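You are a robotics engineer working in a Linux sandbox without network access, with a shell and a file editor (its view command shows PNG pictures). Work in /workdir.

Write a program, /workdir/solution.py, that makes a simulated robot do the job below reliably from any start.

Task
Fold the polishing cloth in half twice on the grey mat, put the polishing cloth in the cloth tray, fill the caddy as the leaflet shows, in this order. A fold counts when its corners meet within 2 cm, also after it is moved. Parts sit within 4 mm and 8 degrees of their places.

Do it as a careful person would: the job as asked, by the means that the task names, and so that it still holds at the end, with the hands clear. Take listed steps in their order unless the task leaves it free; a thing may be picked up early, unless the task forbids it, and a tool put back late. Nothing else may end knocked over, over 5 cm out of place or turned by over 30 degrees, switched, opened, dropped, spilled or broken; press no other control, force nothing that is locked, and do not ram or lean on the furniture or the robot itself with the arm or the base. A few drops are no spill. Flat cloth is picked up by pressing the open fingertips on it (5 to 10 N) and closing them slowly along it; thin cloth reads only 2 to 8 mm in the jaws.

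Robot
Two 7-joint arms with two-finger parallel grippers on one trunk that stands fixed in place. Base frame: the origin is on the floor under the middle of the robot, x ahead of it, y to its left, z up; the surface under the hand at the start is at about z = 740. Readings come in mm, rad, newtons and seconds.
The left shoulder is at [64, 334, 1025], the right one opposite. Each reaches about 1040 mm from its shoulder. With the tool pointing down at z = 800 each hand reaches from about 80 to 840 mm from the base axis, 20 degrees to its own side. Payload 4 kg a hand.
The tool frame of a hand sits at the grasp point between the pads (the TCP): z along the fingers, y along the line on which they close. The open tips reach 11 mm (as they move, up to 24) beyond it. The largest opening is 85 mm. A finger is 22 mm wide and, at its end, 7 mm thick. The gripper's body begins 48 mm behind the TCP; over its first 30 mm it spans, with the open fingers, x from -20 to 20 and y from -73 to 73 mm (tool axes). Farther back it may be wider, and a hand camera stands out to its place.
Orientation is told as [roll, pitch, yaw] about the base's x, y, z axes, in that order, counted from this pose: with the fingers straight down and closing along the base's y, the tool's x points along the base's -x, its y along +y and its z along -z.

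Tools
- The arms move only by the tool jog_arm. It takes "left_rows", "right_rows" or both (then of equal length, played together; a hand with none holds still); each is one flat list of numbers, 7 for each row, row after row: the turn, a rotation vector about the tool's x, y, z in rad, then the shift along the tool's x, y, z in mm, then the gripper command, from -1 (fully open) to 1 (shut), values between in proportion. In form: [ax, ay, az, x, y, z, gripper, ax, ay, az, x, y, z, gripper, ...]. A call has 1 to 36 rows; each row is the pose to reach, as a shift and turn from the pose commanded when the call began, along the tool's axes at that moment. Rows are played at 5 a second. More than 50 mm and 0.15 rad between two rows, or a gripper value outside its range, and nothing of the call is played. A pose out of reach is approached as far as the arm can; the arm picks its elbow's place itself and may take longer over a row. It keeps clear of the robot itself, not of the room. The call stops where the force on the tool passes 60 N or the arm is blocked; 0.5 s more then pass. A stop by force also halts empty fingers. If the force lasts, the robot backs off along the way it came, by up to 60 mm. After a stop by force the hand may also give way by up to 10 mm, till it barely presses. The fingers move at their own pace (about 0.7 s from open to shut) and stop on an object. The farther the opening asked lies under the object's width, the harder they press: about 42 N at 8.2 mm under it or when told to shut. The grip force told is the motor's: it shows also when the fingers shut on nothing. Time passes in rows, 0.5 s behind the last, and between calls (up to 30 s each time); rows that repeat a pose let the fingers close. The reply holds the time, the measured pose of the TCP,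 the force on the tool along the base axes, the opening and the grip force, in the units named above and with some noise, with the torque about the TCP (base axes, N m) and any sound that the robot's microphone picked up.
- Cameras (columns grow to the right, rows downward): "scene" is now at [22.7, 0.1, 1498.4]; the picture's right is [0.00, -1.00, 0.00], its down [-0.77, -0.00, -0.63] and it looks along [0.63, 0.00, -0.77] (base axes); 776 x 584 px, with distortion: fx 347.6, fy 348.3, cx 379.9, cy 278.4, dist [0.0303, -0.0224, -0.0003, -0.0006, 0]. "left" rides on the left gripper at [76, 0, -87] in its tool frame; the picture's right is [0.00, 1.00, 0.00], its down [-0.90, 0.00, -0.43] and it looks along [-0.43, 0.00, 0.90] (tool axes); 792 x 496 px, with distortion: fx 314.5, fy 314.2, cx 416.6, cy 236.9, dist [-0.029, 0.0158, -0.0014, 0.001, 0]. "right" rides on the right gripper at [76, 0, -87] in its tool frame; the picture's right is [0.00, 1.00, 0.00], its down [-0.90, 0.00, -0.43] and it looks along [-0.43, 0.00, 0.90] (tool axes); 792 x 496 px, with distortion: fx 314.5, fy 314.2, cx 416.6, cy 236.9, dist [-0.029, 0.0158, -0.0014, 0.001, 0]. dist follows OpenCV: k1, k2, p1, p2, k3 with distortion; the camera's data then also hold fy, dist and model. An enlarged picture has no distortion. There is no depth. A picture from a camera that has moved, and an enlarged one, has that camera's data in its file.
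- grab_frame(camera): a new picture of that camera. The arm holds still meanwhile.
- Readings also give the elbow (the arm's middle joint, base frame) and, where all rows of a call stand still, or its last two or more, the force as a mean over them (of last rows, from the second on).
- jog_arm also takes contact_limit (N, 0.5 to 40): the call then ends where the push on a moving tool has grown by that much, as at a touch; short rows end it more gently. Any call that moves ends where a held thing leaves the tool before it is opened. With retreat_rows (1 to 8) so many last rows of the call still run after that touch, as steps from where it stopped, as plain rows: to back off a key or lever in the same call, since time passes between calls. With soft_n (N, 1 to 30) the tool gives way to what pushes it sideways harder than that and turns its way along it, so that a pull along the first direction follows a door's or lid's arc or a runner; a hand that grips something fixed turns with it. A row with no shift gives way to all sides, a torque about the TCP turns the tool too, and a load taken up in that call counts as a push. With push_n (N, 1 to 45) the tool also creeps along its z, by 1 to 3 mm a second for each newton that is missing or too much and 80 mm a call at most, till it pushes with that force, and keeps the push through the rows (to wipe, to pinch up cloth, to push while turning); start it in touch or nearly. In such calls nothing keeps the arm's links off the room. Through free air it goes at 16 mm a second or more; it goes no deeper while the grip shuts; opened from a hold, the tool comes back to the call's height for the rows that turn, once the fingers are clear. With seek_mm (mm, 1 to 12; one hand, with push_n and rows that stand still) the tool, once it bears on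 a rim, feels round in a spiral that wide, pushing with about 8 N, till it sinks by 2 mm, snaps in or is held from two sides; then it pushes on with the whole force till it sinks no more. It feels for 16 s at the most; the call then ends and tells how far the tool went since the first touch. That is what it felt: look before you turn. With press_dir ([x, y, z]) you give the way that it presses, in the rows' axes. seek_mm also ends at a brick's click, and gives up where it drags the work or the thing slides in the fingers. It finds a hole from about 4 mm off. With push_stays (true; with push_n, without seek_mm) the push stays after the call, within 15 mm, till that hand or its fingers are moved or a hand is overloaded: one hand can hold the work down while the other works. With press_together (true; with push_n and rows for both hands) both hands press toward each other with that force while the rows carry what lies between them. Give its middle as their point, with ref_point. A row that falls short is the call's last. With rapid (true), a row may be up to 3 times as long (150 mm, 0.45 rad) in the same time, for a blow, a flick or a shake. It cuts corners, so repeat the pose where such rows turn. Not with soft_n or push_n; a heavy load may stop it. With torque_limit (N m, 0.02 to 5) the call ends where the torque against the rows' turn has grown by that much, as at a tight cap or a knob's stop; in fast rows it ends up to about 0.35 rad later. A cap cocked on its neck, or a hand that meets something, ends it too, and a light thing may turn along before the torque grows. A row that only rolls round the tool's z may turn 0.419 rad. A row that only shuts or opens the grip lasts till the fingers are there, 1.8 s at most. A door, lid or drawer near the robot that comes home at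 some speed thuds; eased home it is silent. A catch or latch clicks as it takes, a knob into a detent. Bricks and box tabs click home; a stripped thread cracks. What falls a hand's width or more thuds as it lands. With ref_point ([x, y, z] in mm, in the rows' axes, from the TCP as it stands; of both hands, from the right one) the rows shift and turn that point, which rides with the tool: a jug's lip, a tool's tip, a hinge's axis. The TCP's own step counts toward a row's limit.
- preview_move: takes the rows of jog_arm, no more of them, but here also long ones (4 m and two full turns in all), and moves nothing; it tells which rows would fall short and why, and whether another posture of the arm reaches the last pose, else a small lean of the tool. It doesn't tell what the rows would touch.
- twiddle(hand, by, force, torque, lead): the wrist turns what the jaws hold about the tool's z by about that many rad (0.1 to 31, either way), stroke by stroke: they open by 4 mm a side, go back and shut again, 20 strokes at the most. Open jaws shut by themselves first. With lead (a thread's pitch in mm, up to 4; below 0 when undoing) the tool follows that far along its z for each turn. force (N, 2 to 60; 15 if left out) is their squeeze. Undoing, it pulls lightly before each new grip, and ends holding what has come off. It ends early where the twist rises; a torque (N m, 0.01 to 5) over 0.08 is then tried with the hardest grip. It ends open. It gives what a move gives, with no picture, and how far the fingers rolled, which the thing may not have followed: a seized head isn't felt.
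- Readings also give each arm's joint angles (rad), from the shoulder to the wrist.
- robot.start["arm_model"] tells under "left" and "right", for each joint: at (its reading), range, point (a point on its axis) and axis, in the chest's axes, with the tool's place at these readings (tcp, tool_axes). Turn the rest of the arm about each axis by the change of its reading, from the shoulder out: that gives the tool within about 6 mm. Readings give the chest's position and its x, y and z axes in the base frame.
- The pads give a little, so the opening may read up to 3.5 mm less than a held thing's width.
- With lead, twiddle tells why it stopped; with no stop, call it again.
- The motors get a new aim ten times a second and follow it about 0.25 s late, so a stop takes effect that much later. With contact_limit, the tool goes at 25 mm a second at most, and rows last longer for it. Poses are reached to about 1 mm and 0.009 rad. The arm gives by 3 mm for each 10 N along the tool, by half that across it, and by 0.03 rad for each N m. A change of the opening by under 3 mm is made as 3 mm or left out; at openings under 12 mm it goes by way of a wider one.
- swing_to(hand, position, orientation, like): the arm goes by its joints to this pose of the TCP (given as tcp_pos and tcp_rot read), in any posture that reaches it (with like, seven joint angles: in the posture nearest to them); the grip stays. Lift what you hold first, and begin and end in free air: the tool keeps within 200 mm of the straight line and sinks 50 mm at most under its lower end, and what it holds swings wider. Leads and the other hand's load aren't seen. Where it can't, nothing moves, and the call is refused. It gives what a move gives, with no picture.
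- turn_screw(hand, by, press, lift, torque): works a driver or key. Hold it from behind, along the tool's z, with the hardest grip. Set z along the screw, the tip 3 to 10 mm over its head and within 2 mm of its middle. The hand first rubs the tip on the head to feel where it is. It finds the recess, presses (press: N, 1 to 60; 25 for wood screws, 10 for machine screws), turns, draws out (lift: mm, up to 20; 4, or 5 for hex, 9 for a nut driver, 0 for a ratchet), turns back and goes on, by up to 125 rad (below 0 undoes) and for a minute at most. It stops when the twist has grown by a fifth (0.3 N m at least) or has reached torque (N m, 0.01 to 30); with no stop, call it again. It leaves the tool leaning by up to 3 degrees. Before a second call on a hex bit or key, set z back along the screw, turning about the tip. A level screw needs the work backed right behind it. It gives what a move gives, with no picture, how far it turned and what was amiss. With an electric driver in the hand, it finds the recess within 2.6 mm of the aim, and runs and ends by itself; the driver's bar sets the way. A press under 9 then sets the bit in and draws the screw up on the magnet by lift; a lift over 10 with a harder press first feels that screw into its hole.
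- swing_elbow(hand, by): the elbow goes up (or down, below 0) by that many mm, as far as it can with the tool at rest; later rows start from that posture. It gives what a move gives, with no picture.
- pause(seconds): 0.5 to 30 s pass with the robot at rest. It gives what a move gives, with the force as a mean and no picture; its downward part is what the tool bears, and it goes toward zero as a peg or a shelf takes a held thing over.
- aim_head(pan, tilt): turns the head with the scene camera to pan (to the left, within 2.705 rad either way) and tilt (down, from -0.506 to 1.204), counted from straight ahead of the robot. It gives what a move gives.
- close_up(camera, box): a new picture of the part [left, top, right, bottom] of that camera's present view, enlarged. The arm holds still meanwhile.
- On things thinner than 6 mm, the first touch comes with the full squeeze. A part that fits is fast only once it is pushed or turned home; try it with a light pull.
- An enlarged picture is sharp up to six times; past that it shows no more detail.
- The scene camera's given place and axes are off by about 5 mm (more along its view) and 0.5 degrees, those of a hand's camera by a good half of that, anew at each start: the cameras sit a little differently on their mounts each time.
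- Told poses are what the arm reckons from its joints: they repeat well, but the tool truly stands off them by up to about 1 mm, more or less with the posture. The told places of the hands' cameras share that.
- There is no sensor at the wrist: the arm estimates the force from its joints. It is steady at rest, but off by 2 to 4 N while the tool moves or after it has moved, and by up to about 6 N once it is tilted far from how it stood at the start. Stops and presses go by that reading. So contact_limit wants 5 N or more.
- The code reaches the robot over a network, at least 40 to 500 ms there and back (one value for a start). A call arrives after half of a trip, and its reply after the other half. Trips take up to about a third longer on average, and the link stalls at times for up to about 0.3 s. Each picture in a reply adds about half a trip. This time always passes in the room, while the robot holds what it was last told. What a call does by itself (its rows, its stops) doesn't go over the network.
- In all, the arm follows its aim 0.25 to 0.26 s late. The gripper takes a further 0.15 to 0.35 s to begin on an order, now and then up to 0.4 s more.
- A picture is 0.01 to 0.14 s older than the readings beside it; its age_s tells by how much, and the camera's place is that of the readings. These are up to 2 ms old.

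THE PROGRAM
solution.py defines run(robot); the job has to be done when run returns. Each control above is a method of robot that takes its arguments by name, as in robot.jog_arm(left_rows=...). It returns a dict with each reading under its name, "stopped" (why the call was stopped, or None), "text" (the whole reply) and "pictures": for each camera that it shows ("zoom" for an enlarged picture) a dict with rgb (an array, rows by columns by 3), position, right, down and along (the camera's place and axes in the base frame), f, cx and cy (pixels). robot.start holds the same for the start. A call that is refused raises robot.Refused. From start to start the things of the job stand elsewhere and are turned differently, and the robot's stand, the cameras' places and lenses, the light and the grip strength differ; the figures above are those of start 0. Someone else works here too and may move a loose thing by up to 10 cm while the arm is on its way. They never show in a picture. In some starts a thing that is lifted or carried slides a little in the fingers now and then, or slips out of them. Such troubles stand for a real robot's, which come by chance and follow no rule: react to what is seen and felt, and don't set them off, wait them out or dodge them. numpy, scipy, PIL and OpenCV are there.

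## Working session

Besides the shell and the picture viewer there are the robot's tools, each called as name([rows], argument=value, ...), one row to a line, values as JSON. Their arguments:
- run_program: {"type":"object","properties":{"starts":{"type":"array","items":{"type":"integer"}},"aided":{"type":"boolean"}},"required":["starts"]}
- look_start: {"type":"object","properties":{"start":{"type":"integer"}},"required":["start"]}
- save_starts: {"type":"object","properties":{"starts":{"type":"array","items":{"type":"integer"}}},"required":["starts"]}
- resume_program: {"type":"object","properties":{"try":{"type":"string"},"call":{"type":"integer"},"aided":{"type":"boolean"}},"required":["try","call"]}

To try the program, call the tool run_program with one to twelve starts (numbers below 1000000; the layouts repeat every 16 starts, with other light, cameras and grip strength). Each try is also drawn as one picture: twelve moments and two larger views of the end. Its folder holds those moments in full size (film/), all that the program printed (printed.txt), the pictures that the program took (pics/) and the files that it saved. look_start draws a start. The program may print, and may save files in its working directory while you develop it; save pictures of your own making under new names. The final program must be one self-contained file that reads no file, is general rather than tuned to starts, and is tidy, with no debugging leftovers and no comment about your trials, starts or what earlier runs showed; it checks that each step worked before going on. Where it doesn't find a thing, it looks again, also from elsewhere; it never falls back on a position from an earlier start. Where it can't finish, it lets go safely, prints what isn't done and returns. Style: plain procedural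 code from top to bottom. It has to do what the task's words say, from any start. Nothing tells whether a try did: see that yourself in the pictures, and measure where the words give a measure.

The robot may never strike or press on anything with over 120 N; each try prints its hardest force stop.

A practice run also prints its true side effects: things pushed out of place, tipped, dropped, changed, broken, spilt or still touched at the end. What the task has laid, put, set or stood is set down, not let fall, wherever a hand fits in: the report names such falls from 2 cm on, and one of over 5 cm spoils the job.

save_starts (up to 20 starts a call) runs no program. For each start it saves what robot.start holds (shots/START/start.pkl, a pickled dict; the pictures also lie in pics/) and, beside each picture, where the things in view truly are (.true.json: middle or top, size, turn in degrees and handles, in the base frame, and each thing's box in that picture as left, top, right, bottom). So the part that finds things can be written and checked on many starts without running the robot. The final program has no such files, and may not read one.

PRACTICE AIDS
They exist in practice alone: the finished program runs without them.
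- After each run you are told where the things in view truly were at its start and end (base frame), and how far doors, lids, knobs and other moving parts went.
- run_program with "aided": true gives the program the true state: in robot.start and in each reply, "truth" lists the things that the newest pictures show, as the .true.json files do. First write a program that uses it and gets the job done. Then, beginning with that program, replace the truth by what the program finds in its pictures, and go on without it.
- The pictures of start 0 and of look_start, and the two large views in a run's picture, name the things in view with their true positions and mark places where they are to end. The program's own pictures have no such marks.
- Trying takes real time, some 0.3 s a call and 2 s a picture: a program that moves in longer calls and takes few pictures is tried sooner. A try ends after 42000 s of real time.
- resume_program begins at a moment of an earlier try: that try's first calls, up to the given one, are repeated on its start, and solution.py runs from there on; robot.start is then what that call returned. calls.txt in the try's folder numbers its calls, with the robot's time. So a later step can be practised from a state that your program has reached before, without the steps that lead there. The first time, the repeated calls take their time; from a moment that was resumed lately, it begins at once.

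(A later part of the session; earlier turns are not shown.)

```bash
cd /workdir; for s in 1424 1427 1428 1430 1436 1438; do echo == $s; sed -n '/origin/,/flat/p' runs/068_start$s/out.txt | grep -v ' F ' | cut -c1-170 | head -42; done
```

```text
== 1424
origin [452,-24,740] 397.02
#34 [67 166] jog_a step_aside<take_near_side<take_with_both_hands |l [472.0,276.1,930.3] F[0,1,-1] w29.5 e[218,337,1415] j0.75 |r [471.2,-324.5,930.4] F[0,0,0] w30.1 e[21
#35 [67 167] close cloth_outline<take_near_side<take_with_both_hands scene
truth [[269,0,7],[220,-73,1],[85,20,1],[212,104,1]]
#36 [71 176] jog_a sweep<pinch<take_near_side |r [513.2,-35.7,786.3] F[0,0,-2] w44.8 e[281,-102,1301] j1.01 
#37 [73 187] jog_a sweep<pinch<take_near_side |r [514.1,-35.7,763.6] F[-1,0,7] w45.2 e[289,-97,1290] j1.00 
F 7.10
#38 [76 210] jog_a sweep<pinch<take_near_side |r [533.5,-29.8,766.3] F[-3,-2,7] w2.0 e[296,-95,1283] j1.06 
W 1 2.00
#39 [77 221] jog_a carry<take_near_side<take_with_both_hands |r [536.6,-36.1,773.4] F[1,0,0] w2.0 e[349,-178,1290] j1.05 
#40 [80 247] jog_a sweep<pinch<take_near_side |l [599.5,56.3,784.3] F[0,1,-1] w49.7 e[363,172,1270] j1.07 
#41 [82 269] jog_a sweep<pinch<take_near_side |l [601.9,54.4,764.5] F[0,0,8] w50.4 e[369,170,1261] j1.13 
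F 8.10
#42 [85 318] jog_a sweep<pinch<take_near_side |l [616.7,39.5,768.5] F[-5,5,11] w5.6 e[373,163,1250] j1.08 
W 1 5.60
#43 [90 370] jog_a carry<carry_abreast<hang |l [430.3,42.1,1123.9] F[-1,0,-3] w3.2 e[110,320,1443] j0.87 |r [429.7,-91.9,1124.5] F[3,0,-1] w1.6 e[97,-320,1444] j0.83 
#44 [94 410] jog_a carry<carry_abreast<lay_out |l [711.0,36.7,813.7] F[0,0,-2] w3.2 e[394,196,1243] j1.10 |r [711.0,-85.4,814.3] F[3,1,0] w1.6 e[389,-192,1248] j1.05 
#45 [94 412] close cloth_outline<lay_out<open_out scene
truth [[75,105,3],[-4,-59,1],[216,-37,26],[238,102,30]]
edge [80,102,0] [-6,-58,0] [11,5,67]
#46 [96 430] jog_a carry<carry_abreast<take_lowest_tip |l [689.2,42.9,807.0] F[0,0,-3] w3.2 e[412,286,1252] j1.19 |r [688.4,-91.9,806.0] F[3,2,2] w1.6 e[406,-276,1258] j1
#47 [98 447] jog_a release<take_lowest_tip<open_out |r [688.9,-91.9,809.7] F[3,1,1] w23.6 e[405,-276,1260] j1.14 
#48 [100 459] jog_a release<take_lowest_tip<open_out |r [685.9,-103.3,880.8] F[4,0,-1] w35.6 e[377,-281,1297] j1.03 
tip right [-6,-58,0] [0.96,0.26,0] 4.69
#49 [102 478] jog_a sweep<pinch<pinch_tips |r [455.4,-80.6,785.5] F[0,1,0] w43.6 e[254,-124,1336] j0.73 
#50 [104 499] jog_a sweep<pinch<pinch_tips |r [455.8,-79.6,762.4] F[1,1,6] w43.9 e[266,-118,1324] j0.72 
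F 5.70
#51 [107 545] jog_a sweep<pinch<pinch_tips |r [475.8,-74.3,765.1] F[-3,-1,7] w2.0 e[272,-117,1319] j0.77 
W 1 2.00
#52 [111 586] jog_a carry<carry_abreast<hang |l [429.7,110.1,1124.3] F[0,-1,-2] w3.2 e[95,330,1444] j0.81 |r [429.5,-159.5,1124.4] F[5,2,0] w2.0 e[93,-327,1444] j0.71 
#53 [117 650] jog_a carry<carry_abreast<hang |l [429.0,168.5,1123.8] F[0,-5,-3] w3.2 e[92,334,1444] j0.71 |r [429.6,-217.9,1124.2] F[2,6,0] w2.0 e[100,-330,1444] j0.61 
taut 243.48 359.52 [0.1, -5.2, -3.0] [1.7, 5.7, 0.0]
#54 [119 664] jog_a carry<carry_abreast<hang |l [429.7,165.1,1124.6] F[0,-3,-3] w3.2 e[92,333,1444] j0.72 |r [429.7,-214.7,1124.2] F[2,3,0] w2.0 e[99,-330,1444] j0.61 
#55 [122 696] jog_a carry<carry_abreast<lay_out |l [606.3,154.6,847.5] F[-1,-2,-1] w3.2 e[338,240,1328] j1.10 |r [607.1,-203.7,848.2] F[2,4,1] w2.0 e[336,-230,1326] j1.05
#56 [123 710] jog_a carry<carry_abreast<lay_out |l [641.9,147.7,824.3] F[0,-1,-1] w3.2 e[367,225,1292] j1.04 |r [641.4,-197.0,824.7] F[0,2,0] w2.0 e[364,-219,1293] j1.01 
#57 [123 713] close cloth_outline<lay_out<open_out scene
truth [[41,59,1],[184,-169,55],[188,36,26],[165,218,49]]
edge [244,223,0] [251,-178,0] [24,18,43]
#58 [125 733] jog_a release<take_lowest_tip<open_out |l [641.8,148.2,827.2] F[0,0,-1] w24.5 e[366,226,1294] j1.03 
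#59 [127 745] jog_a release<take_lowest_tip<open_out |l [641.0,149.7,898.2] F[0,1,-1] w36.4 e[344,232,1319] j0.88 
tip left [39,57,0] [1,-0.08,0] 1.56
#60 [128 759] jog_a sweep<pinch<pinch_tips |l [500.5,31.1,785.3] F[1,0,0] w44.5 e[291,126,1311] j0.99 
== 1427
origin [451,-26,740] 396.49
#51 [114 295] jog_a step_aside<take_near_side<take_with_both_hands |l [471.4,274.8,931.7] F[1,1,0] w30.4 e[216,339,1415] j0.74 |r [470.9,-325.0,930.7] F[1,1,0] w30.4 e[21
#52 [114 298] close cloth_outline<take_near_side<take_with_both_hands scene
truth [[280,-20,6],[211,-86,1],[107,22,1],[258,71,3]]
#53 [118 311] jog_a sweep<pinch<take_near_side |r [538.1,-26.8,785.4] F[-1,0,0] w45.6 e[302,-111,1290] j1.12 
#54 [120 328] jog_a sweep<pinch<take_near_side |r [540.3,-26.2,763.7] F[0,-1,8] w46.4 e[309,-106,1279] j1.11 
F 8.30
#55 [124 363] jog_a sweep<pinch<take_near_side |r [558.8,-22.3,766.7] F[-5,-2,11] w3.2 e[317,-107,1272] j1.17 
W 1 3.20
#56 [125 380] jog_a carry<take_near_side<take_with_both_hands |r [561.1,-28.4,773.1] F[-2,-1,1] w3.2 e[366,-186,1275] j1.13 
#57 [128 406] jog_a sweep<pinch<take_near_side |l [639.0,36.9,789.3] F[-1,2,1] w50.3 e[390,179,1238] j0.95 
#58 [130 429] jog_a sweep<pinch<take_near_side |l [640.0,36.7,765.2] F[0,1,6] w50.3 e[396,177,1227] j1.00 
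F 5.70
#59 [133 473] jog_a sweep<pinch<take_near_side |l [650.3,16.5,769.1] F[-2,4,5] w2.0 e[399,169,1215] j0.95 
W 1 2.00
#60 [139 554] jog_a carry<carry_abreast<hang |l [427.6,38.2,1127.4] F[-1,0,0] w2.0 e[110,323,1443] j0.88 |r [428.8,-87.7,1123.6] F[0,0,2] w3.2 e[98,-324,1444] j0.83 
#61 [143 608] jog_a carry<carry_abreast<lay_out |l [709.9,29.8,818.1] F[-2,0,0] w2.0 e[395,202,1245] j1.11 |r [710.1,-82.3,813.5] F[-1,0,2] w3.2 e[392,-205,1251] j1.08 
#62 [143 613] close cloth_outline<lay_out<open_out scene
truth [[23,24,1],[17,-96,3],[255,-20,14],[233,105,17]]
edge [48,59,0] [16,-98,0] [13,6,77]
#63 [145 631] jog_a carry<carry_abreast<take_lowest_tip |l [688.5,36.1,810.9] F[-1,-1,0] w2.0 e[412,293,1252] j1.19 |r [687.5,-88.1,806.6] F[0,-1,2] w3.2 e[408,-291,1258]
#64 [146 643] jog_a release<take_lowest_tip<open_out |r [688.0,-88.4,809.4] F[-1,-1,3] w24.5 e[407,-292,1259] j1.17 
#65 [148 659] jog_a release<take_lowest_tip<open_out |r [685.5,-99.0,880.3] F[-1,0,2] w36.4 e[380,-295,1296] j1.06 
tip right [16,-98,0] [0.88,0.47,0] 5.69
#66 [150 681] jog_a sweep<pinch<pinch_tips |r [475.5,-119.3,785.5] F[0,0,0] w44.4 e[285,-169,1342] j0.74 
#67 [152 699] jog_a sweep<pinch<pinch_tips |r [476.8,-118.7,762.5] F[-1,-1,7] w44.9 e[297,-164,1330] j0.72 
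F 6.90
#68 [155 738] jog_a sweep<pinch<pinch_tips |r [493.9,-109.6,765.4] F[-5,-3,10] w2.7 e[301,-161,1326] j0.78 
W 1 2.70
#69 [159 776] jog_a carry<carry_abreast<hang |l [428.2,109.4,1127.1] F[-2,0,-2] w2.0 e[92,331,1444] j0.82 |r [428.7,-158.3,1123.9] F[-1,0,1] w2.7 e[92,-331,1444] j0.73 
#70 [165 842] jog_a carry<carry_abreast<hang |l [428.9,168.5,1126.0] F[-1,-1,0] w2.0 e[90,335,1444] j0.71 |r [429.5,-218.2,1124.1] F[-2,1,2] w2.7 e[99,-334,1444] j0.62 
taut 241.96 359.90 [-0.8, -1.1, -0.2] [-2.4, 0.8, 1.8]
#71 [167 860] jog_a carry<carry_abreast<hang |l [428.1,165.3,1126.6] F[-1,-1,-2] w2.0 e[89,335,1445] j0.72 |r [428.8,-214.5,1124.2] F[-3,0,1] w2.7 e[97,-334,1444] j0.62 
#72 [170 895] jog_a carry<carry_abreast<lay_out |l [606.3,153.4,851.0] F[-1,-2,0] w2.0 e[339,248,1329] j1.09 |r [605.7,-205.8,848.3] F[0,1,1] w2.7 e[337,-244,1329] j1.07 
#73 [172 908] jog_a carry<carry_abreast<lay_out |l [640.5,145.4,827.7] F[-1,3,-1] w2.0 e[368,233,1295] j1.04 |r [640.8,-197.6,825.3] F[-1,2,1] w2.7 e[366,-231,1296] j1.03
#74 [172 911] close cloth_outline<lay_out<open_out scene
truth [[-7,26,6],[189,-167,66],[141,47,7],[186,226,28]]
edge [148,187,0] [-8,23,0] [24,4,44]
#75 [174 928] jog_a release<take_lowest_tip<open_out |l [641.1,145.6,831.1] F[-2,1,1] w24.0 e[367,233,1296] j1.03 
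#76 [175 943] jog_a release<take_lowest_tip<open_out |l [640.2,148.2,900.9] F[-2,1,0] w36.0 e[344,240,1322] j0.88 
tip left [-8,22,0] [1,0.04,0] 4.34
#77 [178 963] jog_a sweep<pinch<pinch_tips |l [453.0,-4.9,789.5] F[-1,0,1] w44.0 e[261,112,1323] j0.92 
== 1428
origin [503,-121,740] 448.16
#44 [95 220] jog_a step_aside<take_near_side<take_with_both_hands |l [522.2,177.6,930.1] F[-2,0,-1] w29.6 e[270,292,1387] j0.96 |r [522.7,-420.8,929.4] F[1,0,0] w30.4 e[2
#45 [95 222] close cloth_outline<take_near_side<take_with_both_hands scene
truth [[195,-43,12],[161,-119,1],[-1,-91,1],[115,35,1]]
#46 [99 230] jog_a sweep<pinch<take_near_side |r [509.3,-206.3,784.6] F[1,0,1] w45.2 e[308,-199,1338] j0.73 
#47 [101 247] jog_a sweep<pinch<take_near_side |r [511.8,-206.1,763.4] F[2,-1,8] w46.0 e[322,-199,1327] j0.72 
F 8.20
#48 [104 280] jog_a sweep<pinch<take_near_side |r [528.8,-199.0,766.3] F[-3,-2,14] w2.0 e[326,-197,1323] j0.77 
W 1 2.00
#49 [106 295] jog_a carry<take_near_side<take_with_both_hands |r [530.7,-204.9,771.6] F[2,1,1] w2.0 e[364,-286,1312] j0.87 
#50 [108 322] jog_a sweep<pinch<take_near_side |l [564.6,-122.7,785.6] F[1,0,0] w50.8 e[342,75,1205] j0.84 
#51 [110 346] jog_a sweep<pinch<take_near_side |l [565.4,-124.8,764.3] F[-1,0,5] w50.8 e[345,72,1196] j0.89 
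F 4.90
#52 [114 392] jog_a sweep<pinch<take_near_side |l [581.8,-139.1,767.7] F[-4,1,9] w5.6 e[351,66,1176] j0.83 
W 1 5.60
#53 [118 436] jog_a carry<carry_abreast<hang |l [479.6,-67.5,1124.7] F[0,0,-2] w5.2 e[188,275,1422] j0.98 |r [480.5,-174.5,1123.6] F[1,0,0] w1.6 e[144,-325,1437] j0.66 
#54 [123 477] jog_a carry<carry_abreast<lay_out |l [757.5,-74.9,814.2] F[0,1,2] w5.2 e[404,145,1182] j1.01 |r [758.2,-168.2,812.1] F[0,-1,1] w1.6 e[406,-247,1250] j1.18 
#55 [123 482] close cloth_outline<lay_out<open_out scene
truth [[27,101,1],[-12,-98,3],[257,-45,63],[247,77,52]]
edge [24,100,0] [-13,-97,0] [22,15,57]
#56 [125 508] jog_a carry<carry_abreast<take_lowest_tip |l [736.7,-68.3,807.5] F[0,1,-2] w5.2 e[425,232,1210] j1.08 |r [736.9,-174.3,805.2] F[1,-1,1] w1.6 e[419,-339,1243
#57 [126 527] jog_a release<take_lowest_tip<open_out |r [736.9,-174.4,808.2] F[2,1,1] w23.6 e[418,-338,1245] j1.15 
#58 [128 547] jog_a release<take_lowest_tip<open_out |r [732.6,-186.1,877.5] F[2,0,0] w35.6 e[393,-339,1282] j1.04 
tip right [-13,-97,0] [0.8,0.6,0] 15.18
#59 [130 570] jog_a sweep<pinch<pinch_tips |r [496.3,-212.6,785.3] F[1,1,2] w44.0 e[307,-218,1347] j0.69 
#60 [132 590] jog_a sweep<pinch<pinch_tips |r [498.5,-211.2,762.4] F[1,1,8] w44.4 e[322,-217,1334] j0.68 
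F 8.20
#61 [136 629] jog_a sweep<pinch<pinch_tips |r [513.4,-200.4,765.3] F[-1,-3,11] w2.4 e[324,-212,1330] j0.73 
W 1 2.40
#62 [139 660] jog_a carry<carry_abreast<hang |l [479.3,22.3,1124.7] F[-2,1,-1] w5.2 e[161,310,1433] j0.91 |r [480.1,-265.2,1124.1] F[2,0,1] w2.4 e[157,-342,1434] j0.52 
#63 [146 726] jog_a carry<carry_abreast<hang |l [479.2,75.0,1125.2] F[-2,-2,0] w5.2 e[149,323,1436] j0.84 |r [480.3,-316.4,1122.7] F[0,3,-1] w2.4 e[173,-355,1429] j0.43 s
taut 260.62 364.65 [-1.5, -2.5, -0.5] [-0.2, 3.1, -1.1]
#64 [147 747] jog_a carry<carry_abreast<hang |l [481.8,72.2,1124.2] F[-2,-3,-1] w5.2 e[150,322,1436] j0.85 |r [481.9,-315.9,1124.6] F[1,3,-1] w2.4 e[171,-355,1430] j0.44 
#65 [151 782] jog_a carry<carry_abreast<lay_out |l [657.6,62.3,846.9] F[-1,-3,-1] w4.8 e[373,200,1274] j0.93 |r [659.4,-305.9,848.7] F[2,2,1] w2.4 e[376,-294,1301] j0.94 
#66 [152 795] jog_a carry<carry_abreast<lay_out |l [692.0,55.1,824.3] F[1,0,0] w4.8 e[395,186,1236] j0.89 |r [693.8,-297.7,826.0] F[1,1,0] w2.4 e[398,-285,1271] j0.95 
#67 [152 799] close cloth_outline<lay_out<open_out scene
truth [[-3,19,1],[191,-175,68],[167,37,1],[196,213,54]]
edge [-4,21,0] [84,-73,0] [9,28,93]
#68 [154 811] jog_a release<take_lowest_tip<open_out |l [692.8,55.0,827.7] F[-2,0,0] w24.0 e[394,186,1237] j0.88 
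#69 [156 827] jog_a release<take_lowest_tip<open_out |l [691.5,58.1,897.5] F[-1,0,-2] w36.0 e[381,194,1260] j0.73 
tip left [-4,21,0] [0.99,-0.1,0] 2.59
#70 [158 845] jog_a sweep<pinch<pinch_tips |l [510.0,-101.2,786.0] F[-2,0,-1] w44.0 e[295,68,1256] j0.92 
== 1430
origin [395,-22,740] 298.62
#53 [114 293] jog_a step_aside<take_near_side<take_with_both_hands |l [415.1,278.0,930.9] F[2,0,1] w29.9 e[170,334,1431] j0.57 |r [414.8,-321.9,930.9] F[0,1,0] w29.9 e[16
#54 [114 294] close cloth_outline<take_near_side<take_with_both_hands scene
truth [[222,9,4],[194,-72,1],[28,-53,1],[116,80,2]]
#55 [116 301] jog_a sweep<pinch<take_near_side |r [423.4,-102.1,787.1] F[1,1,1] w45.4 e[259,-168,1358] j0.61 
#56 [118 316] jog_a sweep<pinch<take_near_side |r [424.6,-102.3,764.8] F[0,1,6] w45.7 e[274,-163,1346] j0.59 
F 5.90
#57 [122 353] jog_a sweep<pinch<take_near_side |r [439.2,-89.6,768.5] F[-3,-2,14] w2.5 e[275,-158,1343] j0.65 
W 1 2.50
#58 [123 366] jog_a carry<take_near_side<take_with_both_hands |r [441.3,-95.6,776.8] F[1,1,1] w2.2 e[330,-260,1340] j0.66 
#59 [126 388] jog_a sweep<pinch<take_near_side |l [472.3,14.2,788.6] F[1,-1,1] w50.0 e[279,129,1323] j0.93 
#60 [128 405] jog_a sweep<pinch<take_near_side |l [473.0,14.4,765.3] F[1,1,7] w50.0 e[288,123,1311] j0.91 
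F 7.30
#61 [131 438] jog_a sweep<pinch<take_near_side |l [492.5,2.6,768.8] F[-3,2,9] w3.2 e[294,120,1304] j0.98 
W 1 3.20
#62 [135 494] jog_a carry<carry_abreast<hang |l [372.0,46.0,1127.8] F[2,-4,-1] w3.2 e[55,338,1445] j0.73 |r [371.6,-87.6,1128.0] F[0,4,3] w2.2 e[45,-341,1445] j0.71 
#63 [139 545] jog_a carry<carry_abreast<lay_out |l [656.8,37.9,817.6] F[0,-1,1] w3.2 e[372,187,1268] j1.07 |r [655.3,-81.4,815.5] F[1,0,2] w2.2 e[375,-209,1276] j1.08 
#64 [139 548] close cloth_outline<lay_out<open_out scene
truth [[70,1,3],[28,-17,3],[226,-15,28],[238,109,40]]
edge [111,124,0] [28,-16,0] [8,7,76]
#65 [141 566] jog_a carry<carry_abreast<take_lowest_tip |l [633.1,43.0,810.5] F[-1,-1,-1] w3.2 e[387,279,1285] j1.08 |r [630.9,-86.6,809.2] F[1,3,4] w2.2 e[388,-301,1287]
#66 [142 587] jog_a release<take_lowest_tip<open_out |r [631.8,-87.6,811.2] F[0,1,2] w24.1 e[386,-301,1289] j1.05 
#67 [144 605] jog_a release<take_lowest_tip<open_out |r [629.6,-99.8,880.9] F[2,0,3] w36.0 e[353,-303,1326] j1.08 
tip right [32,-20,0] [0.91,0.42,0] 5.89
#68 [146 626] jog_a sweep<pinch<pinch_tips |r [434.2,-37.9,787.3] F[0,0,0] w43.9 e[253,-129,1340] j0.76 
#69 [148 645] jog_a sweep<pinch<pinch_tips |r [434.3,-37.3,763.9] F[1,0,5] w43.9 e[264,-122,1328] j0.75 
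F 5.10
#70 [151 684] jog_a sweep<pinch<pinch_tips |r [452.9,-28.8,766.3] F[-2,-2,8] w2.5 e[270,-120,1323] j0.81 
W 1 2.50
#71 [154 732] jog_a carry<carry_abreast<hang |l [373.0,92.2,1126.8] F[-1,1,1] w3.2 e[43,342,1445] j0.70 |r [373.2,-134.9,1125.7] F[0,0,4] w2.5 e[38,-341,1445] j0.69 
#72 [161 808] jog_a carry<carry_abreast<hang |l [373.0,151.3,1125.7] F[1,-4,0] w3.2 e[35,343,1445] j0.68 |r [373.6,-193.5,1125.3] F[0,2,3] w2.5 e[38,-339,1445] j0.67 stop
taut 197.53 317.82 [1.0, -3.7, -0.3] [0.5, 2.4, 3.0]
#73 [163 827] jog_a carry<carry_abreast<hang |l [372.6,148.4,1125.1] F[1,-2,0] w3.2 e[35,343,1445] j0.68 |r [372.4,-192.1,1124.9] F[1,1,2] w2.5 e[37,-339,1445] j0.67 
#74 [167 875] jog_a carry<carry_abreast<lay_out |l [655.0,142.9,814.5] F[-1,-1,1] w3.2 e[376,226,1282] j1.05 |r [655.3,-186.1,815.0] F[0,2,2] w2.5 e[379,-251,1287] j1.05 
#75 [167 878] close cloth_outline<lay_out<open_out scene
truth [[202,-69,36],[261,-157,57],[226,38,40],[247,202,18]]
edge [282,211,0] [319,-165,0] [59,48,31]
#76 [168 894] jog_a carry<carry_abreast<take_lowest_tip |l [631.6,148.0,807.1] F[0,-1,2] w3.2 e[387,309,1289] j1.03 |r [632.4,-192.3,807.4] F[1,2,2] w2.5 e[387,-335,1290]
#77 [169 903] jog_a release<take_lowest_tip<open_out |l [632.3,149.3,810.3] F[0,1,1] w24.1 e[385,310,1291] j1.03 
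#78 [171 914] jog_a release<take_lowest_tip<open_out |l [630.3,160.6,880.4] F[0,0,0] w36.0 e[353,311,1326] j1.02 
tip left [192,79,0] [0.95,-0.31,0] 17.95
#79 [174 940] jog_a step_aside<trail<take_with_both_hands |l [414.2,279.1,931.1] F[1,1,1] w29.9 e[166,312,1432] j0.56 
== 1436
origin [455,-22,740] 399.63
#31 [64 156] jog_a step_aside<take_near_side<take_with_both_hands |l [474.8,278.5,929.6] F[0,0,-1] w30.0 e[221,340,1413] j0.76 |r [474.2,-322.2,930.4] F[-1,-1,0] w29.5 e[
#32 [64 157] close cloth_outline<take_near_side<take_with_both_hands scene
truth [[147,43,17],[114,-43,1],[-10,34,1],[78,130,3]]
#33 [68 170] jog_a sweep<pinch<take_near_side |r [462.3,-5.7,786.9] F[-1,-1,1] w44.8 e[243,-85,1314] j0.91 
#34 [70 185] jog_a sweep<pinch<take_near_side |r [463.4,-5.8,763.5] F[-3,-4,5] w45.2 e[253,-79,1302] j0.89 
F 5.10
#35 [73 220] jog_a sweep<pinch<take_near_side |r [481.8,1.7,766.5] F[-4,-5,6] w6.0 e[261,-78,1296] j0.96 
W 1 6.00
#36 [75 244] jog_a carry<take_near_side<take_with_both_hands |r [487.6,-3.0,774.9] F[-1,-1,1] w4.8 e[321,-159,1307] j0.93 
#37 [77 277] jog_a sweep<pinch<take_near_side |l [493.2,70.5,785.3] F[1,1,1] w50.0 e[310,181,1329] j0.88 
#38 [79 303] jog_a sweep<pinch<take_near_side |l [494.9,69.5,763.9] F[0,2,9] w50.4 e[319,176,1318] j0.86 
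F 8.60
#39 [83 356] jog_a sweep<pinch<take_near_side |l [509.0,59.6,767.5] F[-13,12,13] w4.8 e[320,176,1317] j0.89 
W 1 4.80
#40 [88 421] jog_a carry<carry_abreast<hang |l [434.0,24.6,1124.6] F[1,0,0] w3.6 e[119,317,1441] j0.90 |r [433.2,-67.2,1125.1] F[-1,-1,-1] w4.8 e[103,-313,1443] j0.85 
#41 [92 472] jog_a carry<carry_abreast<lay_out |l [714.6,19.1,814.0] F[-2,0,-1] w3.6 e[396,193,1238] j1.10 |r [715.2,-61.0,815.8] F[-2,-2,0] w4.8 e[387,-178,1242] j1.05 
#42 [92 476] close cloth_outline<lay_out<open_out scene
truth [[41,23,1],[106,-96,17],[262,-12,61],[255,99,55]]
edge [46,-0,0] [83,-100,0] [9,14,104]
#43 [94 504] jog_a carry<carry_abreast<take_lowest_tip |l [694.0,25.1,807.9] F[-1,0,-2] w3.6 e[414,282,1248] j1.18 |r [693.6,-67.7,809.1] F[-1,-2,-1] w4.8 e[405,-254,1254
#44 [95 520] jog_a release<take_lowest_tip<open_out |r [693.7,-67.8,811.7] F[-2,-3,0] w23.7 e[404,-254,1255] j1.13 
#45 [96 542] jog_a release<take_lowest_tip<open_out |r [690.6,-79.0,881.7] F[-2,-2,-1] w35.6 e[378,-261,1292] j1.02 
tip right [41,24,0] [0.78,-0.63,0] 8.55
#46 [99 566] jog_a sweep<pinch<pinch_tips |r [505.5,-4.0,786.6] F[-2,-2,0] w43.5 e[236,-30,1262] j0.70 
#47 [101 586] jog_a sweep<pinch<pinch_tips |r [506.8,-3.7,764.0] F[-2,-4,8] w44.0 e[242,-25,1250] j0.71 
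F 8.20
#48 [104 624] jog_a sweep<pinch<pinch_tips |r [520.5,-14.2,767.0] F[-5,0,8] w7.1 e[251,-29,1248] j0.73 
W 1 7.10
#49 [108 660] jog_a carry<carry_abreast<hang |l [434.0,83.6,1124.6] F[1,0,0] w3.6 e[102,326,1443] j0.85 |r [432.8,-126.8,1124.6] F[-1,-2,2] w2.4 e[94,-316,1444] j0.76 
#50 [114 719] jog_a carry<carry_abreast<hang |l [433.1,133.3,1124.4] F[1,-2,0] w3.2 e[95,331,1444] j0.78 |r [432.8,-176.6,1124.3] F[0,1,0] w2.4 e[96,-320,1444] j0.67 stop
taut 183.51 283.09 [0.8, -2.2, -0.1] [-0.2, 1.0, -0.1]
#51 [116 744] jog_a carry<carry_abreast<hang |l [433.2,130.4,1124.3] F[0,0,1] w3.2 e[97,331,1444] j0.78 |r [432.0,-175.5,1124.1] F[-1,0,1] w2.4 e[96,-319,1444] j0.67 
#52 [121 789] jog_a carry<carry_abreast<lay_out |l [714.7,122.9,815.6] F[1,-1,2] w3.2 e[396,239,1261] j1.12 |r [713.9,-169.6,814.6] F[-1,0,-1] w2.4 e[395,-208,1248] j0.98
#53 [121 792] close cloth_outline<lay_out<open_out scene
truth [[262,-157,56],[36,-51,1],[165,202,18],[246,144,14]]
edge [171,208,0] [36,-50,0] [17,5,12]
#54 [122 808] jog_a carry<carry_abreast<take_lowest_tip |l [693.1,129.9,808.5] F[0,-2,-1] w3.2 e[410,328,1259] j1.18 |r [691.8,-175.0,808.1] F[-1,-1,0] w2.4 e[411,-279,12
#55 [124 824] jog_a release<take_lowest_tip<open_out |l [693.0,130.0,811.5] F[0,-2,-1] w24.4 e[409,329,1260] j1.17 
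#56 [126 838] jog_a release<take_lowest_tip<open_out |l [690.5,141.7,881.5] F[0,0,0] w36.4 e[381,330,1296] j1.05 
tip left [38,-52,0] [0.86,0.5,0] 3.74
#57 [128 859] jog_a sweep<pinch<pinch_tips |l [503.1,-69.4,787.3] F[2,0,1] w44.4 e[218,-7,1222] j0.75 
== 1438
origin [402,-69,740] 346.91
#37 [72 169] jog_a step_aside<take_near_side<take_with_both_hands |l [422.7,231.1,930.9] F[1,0,1] w30.1 e[181,312,1427] j0.62 |r [422.4,-369.6,929.4] F[0,0,1] w30.4 e[175
#38 [72 170] close cloth_outline<take_near_side<take_with_both_hands scene
truth [[247,54,3],[216,-39,2],[82,36,1],[125,157,1]]
#39 [75 177] jog_a sweep<pinch<take_near_side |r [452.0,-75.8,784.8] F[0,0,0] w45.6 e[252,-121,1335] j0.74 
#40 [77 188] jog_a sweep<pinch<take_near_side |r [453.8,-75.3,763.1] F[1,-1,8] w45.9 e[264,-117,1325] j0.72 
F 8.00
#41 [80 215] jog_a sweep<pinch<take_near_side |r [471.6,-66.4,766.4] F[-3,-4,14] w2.8 e[268,-112,1319] j0.78 
W 1 2.80
#42 [81 230] jog_a carry<take_near_side<take_with_both_hands |r [475.0,-73.6,771.9] F[1,-1,1] w2.8 e[329,-205,1323] j0.78 
#43 [85 261] jog_a sweep<pinch<take_near_side |l [503.5,37.8,786.9] F[1,0,1] w49.9 e[302,145,1316] j0.98 
#44 [87 279] jog_a sweep<pinch<take_near_side |l [504.2,37.7,763.5] F[1,1,6] w50.5 e[310,139,1305] j0.96 
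F 6.00
#45 [90 323] jog_a sweep<pinch<take_near_side |l [525.3,27.2,767.6] F[-2,2,9] w4.3 e[316,136,1297] j1.04 
W 1 4.30
#46 [94 372] jog_a carry<carry_abreast<hang |l [380.3,-2.1,1125.6] F[1,0,1] w4.0 e[82,324,1445] j0.80 |r [379.8,-135.6,1123.2] F[1,0,0] w2.8 e[44,-343,1445] j0.69 
#47 [98 413] jog_a carry<carry_abreast<lay_out |l [663.5,-8.8,816.5] F[0,0,1] w4.0 e[376,168,1251] j1.05 |r [663.8,-130.3,813.1] F[2,0,0] w2.8 e[377,-202,1270] j1.00 
#48 [98 415] close cloth_outline<lay_out<open_out scene
truth [[43,99,1],[-9,-52,1],[246,-22,27],[232,83,21]]
edge [42,100,0] [-11,-49,0] [9,27,78]
#49 [100 436] jog_a carry<carry_abreast<take_lowest_tip |l [640.4,-2.1,809.1] F[1,-1,3] w4.0 e[392,258,1273] j1.16 |r [640.1,-136.7,806.4] F[0,1,1] w2.8 e[389,-284,1283] 
#50 [101 449] jog_a release<take_lowest_tip<open_out |r [639.8,-137.1,809.9] F[1,0,1] w23.6 e[387,-284,1285] j1.06 
#51 [103 470] jog_a release<take_lowest_tip<open_out |r [637.4,-148.4,880.3] F[2,-2,0] w35.6 e[356,-288,1321] j0.99 
tip right [40,99,0] [0.7,-0.71,0] 8.69
#52 [106 506] jog_a sweep<pinch<pinch_tips |r [448.7,22.8,784.9] F[0,0,1] w45.0 e[166,18,1236] j0.66 
#53 [107 530] jog_a sweep<pinch<pinch_tips |r [450.0,22.1,762.8] F[0,-1,9] w45.3 e[169,26,1221] j0.68 
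F 8.60
#54 [110 564] jog_a sweep<pinch<pinch_tips |r [463.5,9.2,765.8] F[-3,1,10] w1.6 e[178,22,1223] j0.71 
W 1 1.60
#55 [114 612] jog_a carry<carry_abreast<hang |l [379.1,38.1,1124.4] F[0,0,3] w4.0 e[65,333,1446] j0.75 |r [380.2,-175.4,1123.8] F[2,0,0] w1.6 e[43,-334,1445] j0.70 
#56 [120 665] jog_a carry<carry_abreast<hang |l [380.2,97.5,1124.8] F[0,-2,1] w3.7 e[49,340,1445] j0.71 |r [379.6,-234.7,1123.6] F[1,3,0] w1.6 e[51,-334,1445] j0.60 
taut 186.54 305.41 [0.3, -2.3, 1.2] [1.0, 2.8, 0.5]
#57 [122 681] jog_a carry<carry_abreast<hang |l [379.7,95.1,1125.2] F[0,-1,1] w3.7 e[49,340,1445] j0.71 |r [379.7,-232.5,1123.6] F[0,1,0] w1.6 e[51,-334,1445] j0.60 
#58 [126 728] jog_a carry<carry_abreast<lay_out |l [664.1,88.3,815.8] F[1,-1,2] w3.7 e[377,201,1270] j1.04 |r [663.4,-226.8,813.5] F[1,1,1] w1.6 e[388,-295,1286] j1.06 
#59 [126 730] close cloth_outline<lay_out<open_out scene
truth [[262,-153,57],[30,-16,3],[184,23,1],[195,125,36]]
edge [109,128,0] [29,-16,0] [18,6,75]
#60 [128 743] jog_a carry<carry_abreast<take_lowest_tip |l [641.1,94.1,808.6] F[1,0,2] w3.7 e[388,288,1285] j1.07 |r [640.3,-233.1,807.4] F[1,1,1] w1.6 e[387,-387,1283] j
#61 [129 752] jog_a release<take_lowest_tip<open_out |l [641.0,94.3,811.6] F[1,1,2] w24.5 e[387,288,1286] j1.08 
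#62 [130 763] jog_a release<take_lowest_tip<open_out |l [638.8,105.6,882.2] F[1,1,1] w36.3 e[355,291,1323] j1.09 
tip left [29,-16,0] [0.96,0.27,0] 6.08
#63 [133 778] jog_a sweep<pinch<pinch_tips |l [441.8,-83.1,787.8] F[0,1,0] w44.3 e[203,25,1277] j0.79 
```

```bash
cd /workdir; cat dev/ks.py; python dev/y2.py 067 068 | cut -c1-190; python dev/ks.py 068 | cut -c1-200 | head -70
```

```text
# ks.py RUN : corner offsets at each tag (L1,L2,L3 relative to L0) and the pinch widths
import sys; a=sys.argv[1:]; sys.argv=sys.argv[:1]
exec(open('/workdir/dev/pv.py').read())
import re,ast
for run in a[:1]:
  for st in (starts(run) if len(a)==1 else map(int,a[1:])):
    S=[s for s in peeks(run,st) if s['k'] is not None and s['layers']==2]
    if not S: continue
    l=[s for s in S if s['side']==1][-1]; r=[s for s in S if s['side']==-1][-1]
    L=(r['want'][1],r['want'][0],l['want'][0],l['want'][1]); print(st,'L',[int(x) for x in L]); on=False; w=[]
    for line in open(f'/workdir/runs/{run}_start{st}/out.txt'):
        t=line.split() or ['']
        if line.startswith('K once'): on=True
        if not on: continue
        if t[0] in('W','flap','pin','FAILED'): w.append(' '.join(t))
        if t[0]=='rub': w.append('rub'+t[3])
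        if t[0]=='K' and t[1] in('down','flap','twice','drawn','tray'):
            k=np.array(ast.literal_eval(t[2]),float)
            print('   ','; '.join(w)); w=[]
            print('      ',t[1],'L0',k[L[0]][:2].astype(int),*[(k[i]-k[L[0]]).astype(int) for i in L[1:]],t[-1])
067 1408 L0 [1] skew  21 land R (-43, 25) L (  7, 12) | once R ( -1, -7) L ( 11,-22) | down ( -2, -4) n 4 taut 288 W 2.8 3.2 [1,15,5] end -
067 1412 L0 [2] skew -37 land R (  7,  4) L ( -1,-10) | once R (  3,  5) L ( -1,-10) | down (  3,  8) n 3 taut 307 W 1.1 2.5 [1.17,1.37,1.9] end 23
067 1413 L0 [2] skew -12 land R (  4, -9) L (  3,-12) | once R (  3, -6) L ( -3, -5) | down (  3, -4) n 2 taut 280 W 2.0 2.4 [4.15,2.98,3.76] end 13
067 1415 L0 [2] skew -32 land R (  9,  0) L (  2,-11) | once R (  4,  0) L (  1, -6) | down (  2,  7) n 2 taut 308 W 1.6 2.5 [2.19,2.18,1.13] end 11
067 1416 L0 [2] skew -10 land R ( 11, -6) L (  0,-11) | once R (  6, -4) L (  0, -8) | down (  6, -3) n 2 taut 291 W 1.7 2.7 [3.61,1.9,3.4] end 17
067 1417 L0 [2] skew   2 land R ( 10, -1) L (  5, -7) | once R (  5, -1) L ( -1,-10) | down (  4,  4) n 3 taut 278 W 1.9 2.5 [8,7,5] end 24
067 1419 L0 [2] skew -18 land R (  8,  4) L (  3, -7) | once R (  6,  4) L (  3, -8) | down (  5,  7) n 2 taut 283 W 1.5 2.5 [1.45,1.98,1.71] end 19
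067 1420 L0 [0] skew   4 land R (  4,-14) L ( 10,-14) | once R (  3, -5) L ( -2,-10) | down (  3, -3) n 4 taut 301 W 2.4 2.4 [7,4,5] end 23
067 1421 L0 [2] skew  -8 land R (  2,  2) L ( -7,-12) | once R (  2,  4) L (  2, -5) | down (  0, 11) n 2 taut 278 W 1.6 2.4 [4.82,1.77,0.42] end 15
067 1423 L0 [2] skew -15 land R ( 14,  2) L (  5,-11) | once R (  2,  4) L (  4,-10) | down (  2,  9) n 3 taut 282 W 1.5 2.0 [3.43,4.98,2.68] end 21
068 1424 L0 [2] skew -23 land R ( 14,  0) L ( -5,-12) | once R (  4,  1) L (  1, -4) | down (  2,  6) n 2 taut 281 W 1.6 2.0 [5.58,1.59,1] end 14
068 1425 L0 [2] skew -24 land R (  6, 20) L ( 12,  3) | once R (  1,  2) L ( -5, -9) | down (  1,  3) n 4 taut 280 W 1.6 2.3 [2.22,2.3,2.99] end 15
068 1426 L0 [2] skew   3 land R ( -8, 45) L ( 12, 18) | once R (  2,  5) L ( -1, -5) | down (  3, 11) n 4 taut 269 W 2.0 2.7 [4.07,0.74,2.5] end 12
068 1427 L0 [2] skew -22 land R (  6, 21) L (  2, -2) | once R ( -3, 10) L ( -3, -5) | down ( -7, 21) n 2 taut 281 W 1.5 3.2 [3.25,3.7,1.96] end 34
068 1428 L0 [1] skew  33 land R (-10,  8) L (-10,  4) | once R ( 14, -7) L (  2, -6) | down ( 10, -2) n 6 taut 269 W 2.8 1.6 [4,10,4] end 37
068 1430 L0 [0] skew  -2 land R ( -2,-10) L (  8,-10) | once R ( -2, -1) L (  1,  1) | down ( -5,  6) n 3 taut 275 W 1.4 2.5 [4.38,4.01,5.5] end 20
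068 1431 L0 [2] skew -20 land R ( 10,  4) L ( -5,-11) | once R ( -2,  8) L (  3, -2) | down ( -4, 15) n 3 taut 277 W 1.6 2.4 [2.29,3.33,0.68] end 15
068 1433 L0 [2] skew -26 land R (  0, 15) L (  7,  5) | once R (  4,  6) L ( -3, -5) | down (  3,  9) n 4 taut 280 W 1.5 2.4 [2.64,5.23,2.27] end 15
068 1434 L0 [2] skew -29 land R (  3, -4) L (-10,-13) | once R (  0,  2) L (  5,  2) | down ( -2,  8) n 3 taut 287 W 1.6 2.3 [4.52,3.75,2.32] end 13
068 1436 L0 [3] skew  39 land R ( 34,  1) L ( 16,-32) | once R ( -5, 15) L (  1,  1) | down ( -3, 20) n 6 taut 276 W 2.0 1.5 [9,2,1] end 30
068 1438 L0 [3] skew -20 land R (  0, 14) L (  6,  7) | once R (  8,  2) L ( -1, -2) | down (  6, 17) n 3 taut 280 W 1.9 1.6 [1.09,5.17,1.21] end 23
068 1439 L0 [2] skew -22 land R (  8,  8) L ( -1, -1) | once R (  5,  6) L ( -3, -6) | down (  4,  6) n 3 taut 278 W 1.5 2.5 [4.3,3.32,1.5] end 19
1424 L [2, 1, 0, 3]
    W 2 6.80; W 2 3.60; W 4.90 3.20
       down L0 [  -6 -159] [2 6 2] [12 49 41] [19 58 37] 71.40
    flap 0
       flap L0 [  -6 -159] [2 6 2] [ 1 -2 14] [12 -3 28] 30.60
    pin [0.4, -0.2, 6.8]; flap 0
       flap L0 [  -6 -159] [-1  3  2] [ -2 -11   1] [-8 -9 15] 19.20
    
       twice L0 [  -6 -159] [-1  3  2] [ -2 -11   1] [-8 -9 15] 19.20
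    W 4 5.60
       drawn L0 [ 93 250] [2 5 4] [4 0 4] [ 0  2 14] 14.10
    
       tray L0 [ 93 250] [2 4 3] [4 0 4] [ 0  2 14] 14.10
1425 L [2, 1, 0, 3]
    W 2 12.00; W 2 4.70; W 12.00 3.90
       down L0 [  -7 -158] [1 3 9] [ 1 45 32] [14 71 24] 76.20
    flap 0
       flap L0 [  -8 -158] [2 3 9] [-3  9 16] [ 5 12 21] 24.70
    pin [0.3, 0.8, 10.2]; flap 0
       flap L0 [  -8 -158] [ 0 -1  9] [-4  5 10] [ 0 -3 15] 15.30
    
       twice L0 [  -8 -158] [ 0 -1  9] [-4  5 10] [ 0 -3 15] 15.30
    W 4 2.30
       drawn L0 [ 48 229] [3 0 9] [ 1  3 10] [ 4 25 11] 27.60
    rub[-4,-21,0]; rub[-0,-11,0]
       tray L0 [ 48 229] [ 0 -2  6] [0 1 8] [ 1  8 13] 15.30
1426 L [2, 1, 0, 3]
    W 2 10.40; W 2 4.10; W 8.00 3.20
       down L0 [   5 -154] [ 3 11 11] [11 48 45] [ 9 76 27] 81.20
    flap 32
       flap L0 [   5 -154] [ 2 10 11] [ 7 11 33] [22 78  8] 81.40
    pin [-1.9, -2.2, 11.3]; flap 0
       flap L0 [   5 -154] [-3  7  8] [-4 -3 12] [ 5 -4 14] 15.40
    pin [1.4, -0.8, 10.4]; rub[-8,-10,0]; rub[0,-12,-0]
       twice L0 [   4 -150] [-4  4  5] [-4 -8  8] [ -3 -10  11] 15.30
    W 4 6.50
       drawn L0 [ 45 257] [-1  3  8] [ 2 -7 10] [ 4 -8 12] 15.00
    
       tray L0 [ 45 256] [-1  3  6] [ 2 -6  8] [ 3 -7  9] 11.80
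1427 L [2, 1, 0, 3]
    W 2 7.70; W 2 4.10; W 6.80 3.60
       down L0 [  -9 -159] [-7 21  7] [ 8 49 34] [ 9 69 23] 73.30
    flap 0
       flap L0 [ -12 -159] [-5 21  6] [12  1 24] [ 0 20 23] 31.80
    pin [-3.2, 0.8, 9.3]; flap 0
       flap L0 [ -12 -159] [-5 19 10] [  4 -12   3] [-1  9 14] 33.00
    pin [-1.3, 1.8, 9.0]; rub[0,-18,0]; rub[1,-17,-0]; rub[4.44,0.16,0]; rub[1,-17,0]
       twice L0 [ -12 -159] [-9 13  8] [  8 -28   0] [-3 -8 12] 45.10
    W 4 4.80
       drawn L0 [ 88 260] [-4  9  7] [ 19 -16   8] [ 9 -1 12] 34.00
    
       tray L0 [ 88 260] [-4  9  7] [ 19 -16   6] [ 9 -1 11] 34.00
1428 L [1, 2, 3, 0]
    W 2 4.80; W 2 2.40; W 2 3.20; W 2.40 3.20
       down L0 [  20 -132] [10 -2  0] [36 23 48] [42 56 41] 81.10
    flap 0
       flap L0 [  20 -132] [ 7 -3 -2] [ 29 -10  -6] [14 -1 20] 31.30
    pin [-1.8, -0.3, 5.9]; flap 0
       flap L0 [  19 -133] [ 7 -4 -2] [ 30 -11  -6] [ 14 -19   8] 32.50
    
       twice L0 [  19 -133] [ 7 -4 -2] [ 30 -11  -6] [ 14 -19   8] 32.50
    W 4 4.00
       drawn L0 [ 89 265] [ 4 -3 -1] [ 29 -24  -7] [ 19 -12   8] 38.30
    rub[-0,12,0]; rub[-16,-0,0]
       tray L0 [ 87 263] [ 4 -1  0] [ 29 -22  -5] [ 8 -7  6] 36.70
1430 L [0, 1, 2, 3]
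    W 2 5.00; W 2 5.80; W 2.50 3.20
       down L0 [  -2 -159] [-5  6  6] [17 59 40] [ 8 63 36] 73.30
    flap 8
       flap L0 [  -3 -160] [-5  6  1] [ 4 -1  9] [ 2 15 16] 22.00
```

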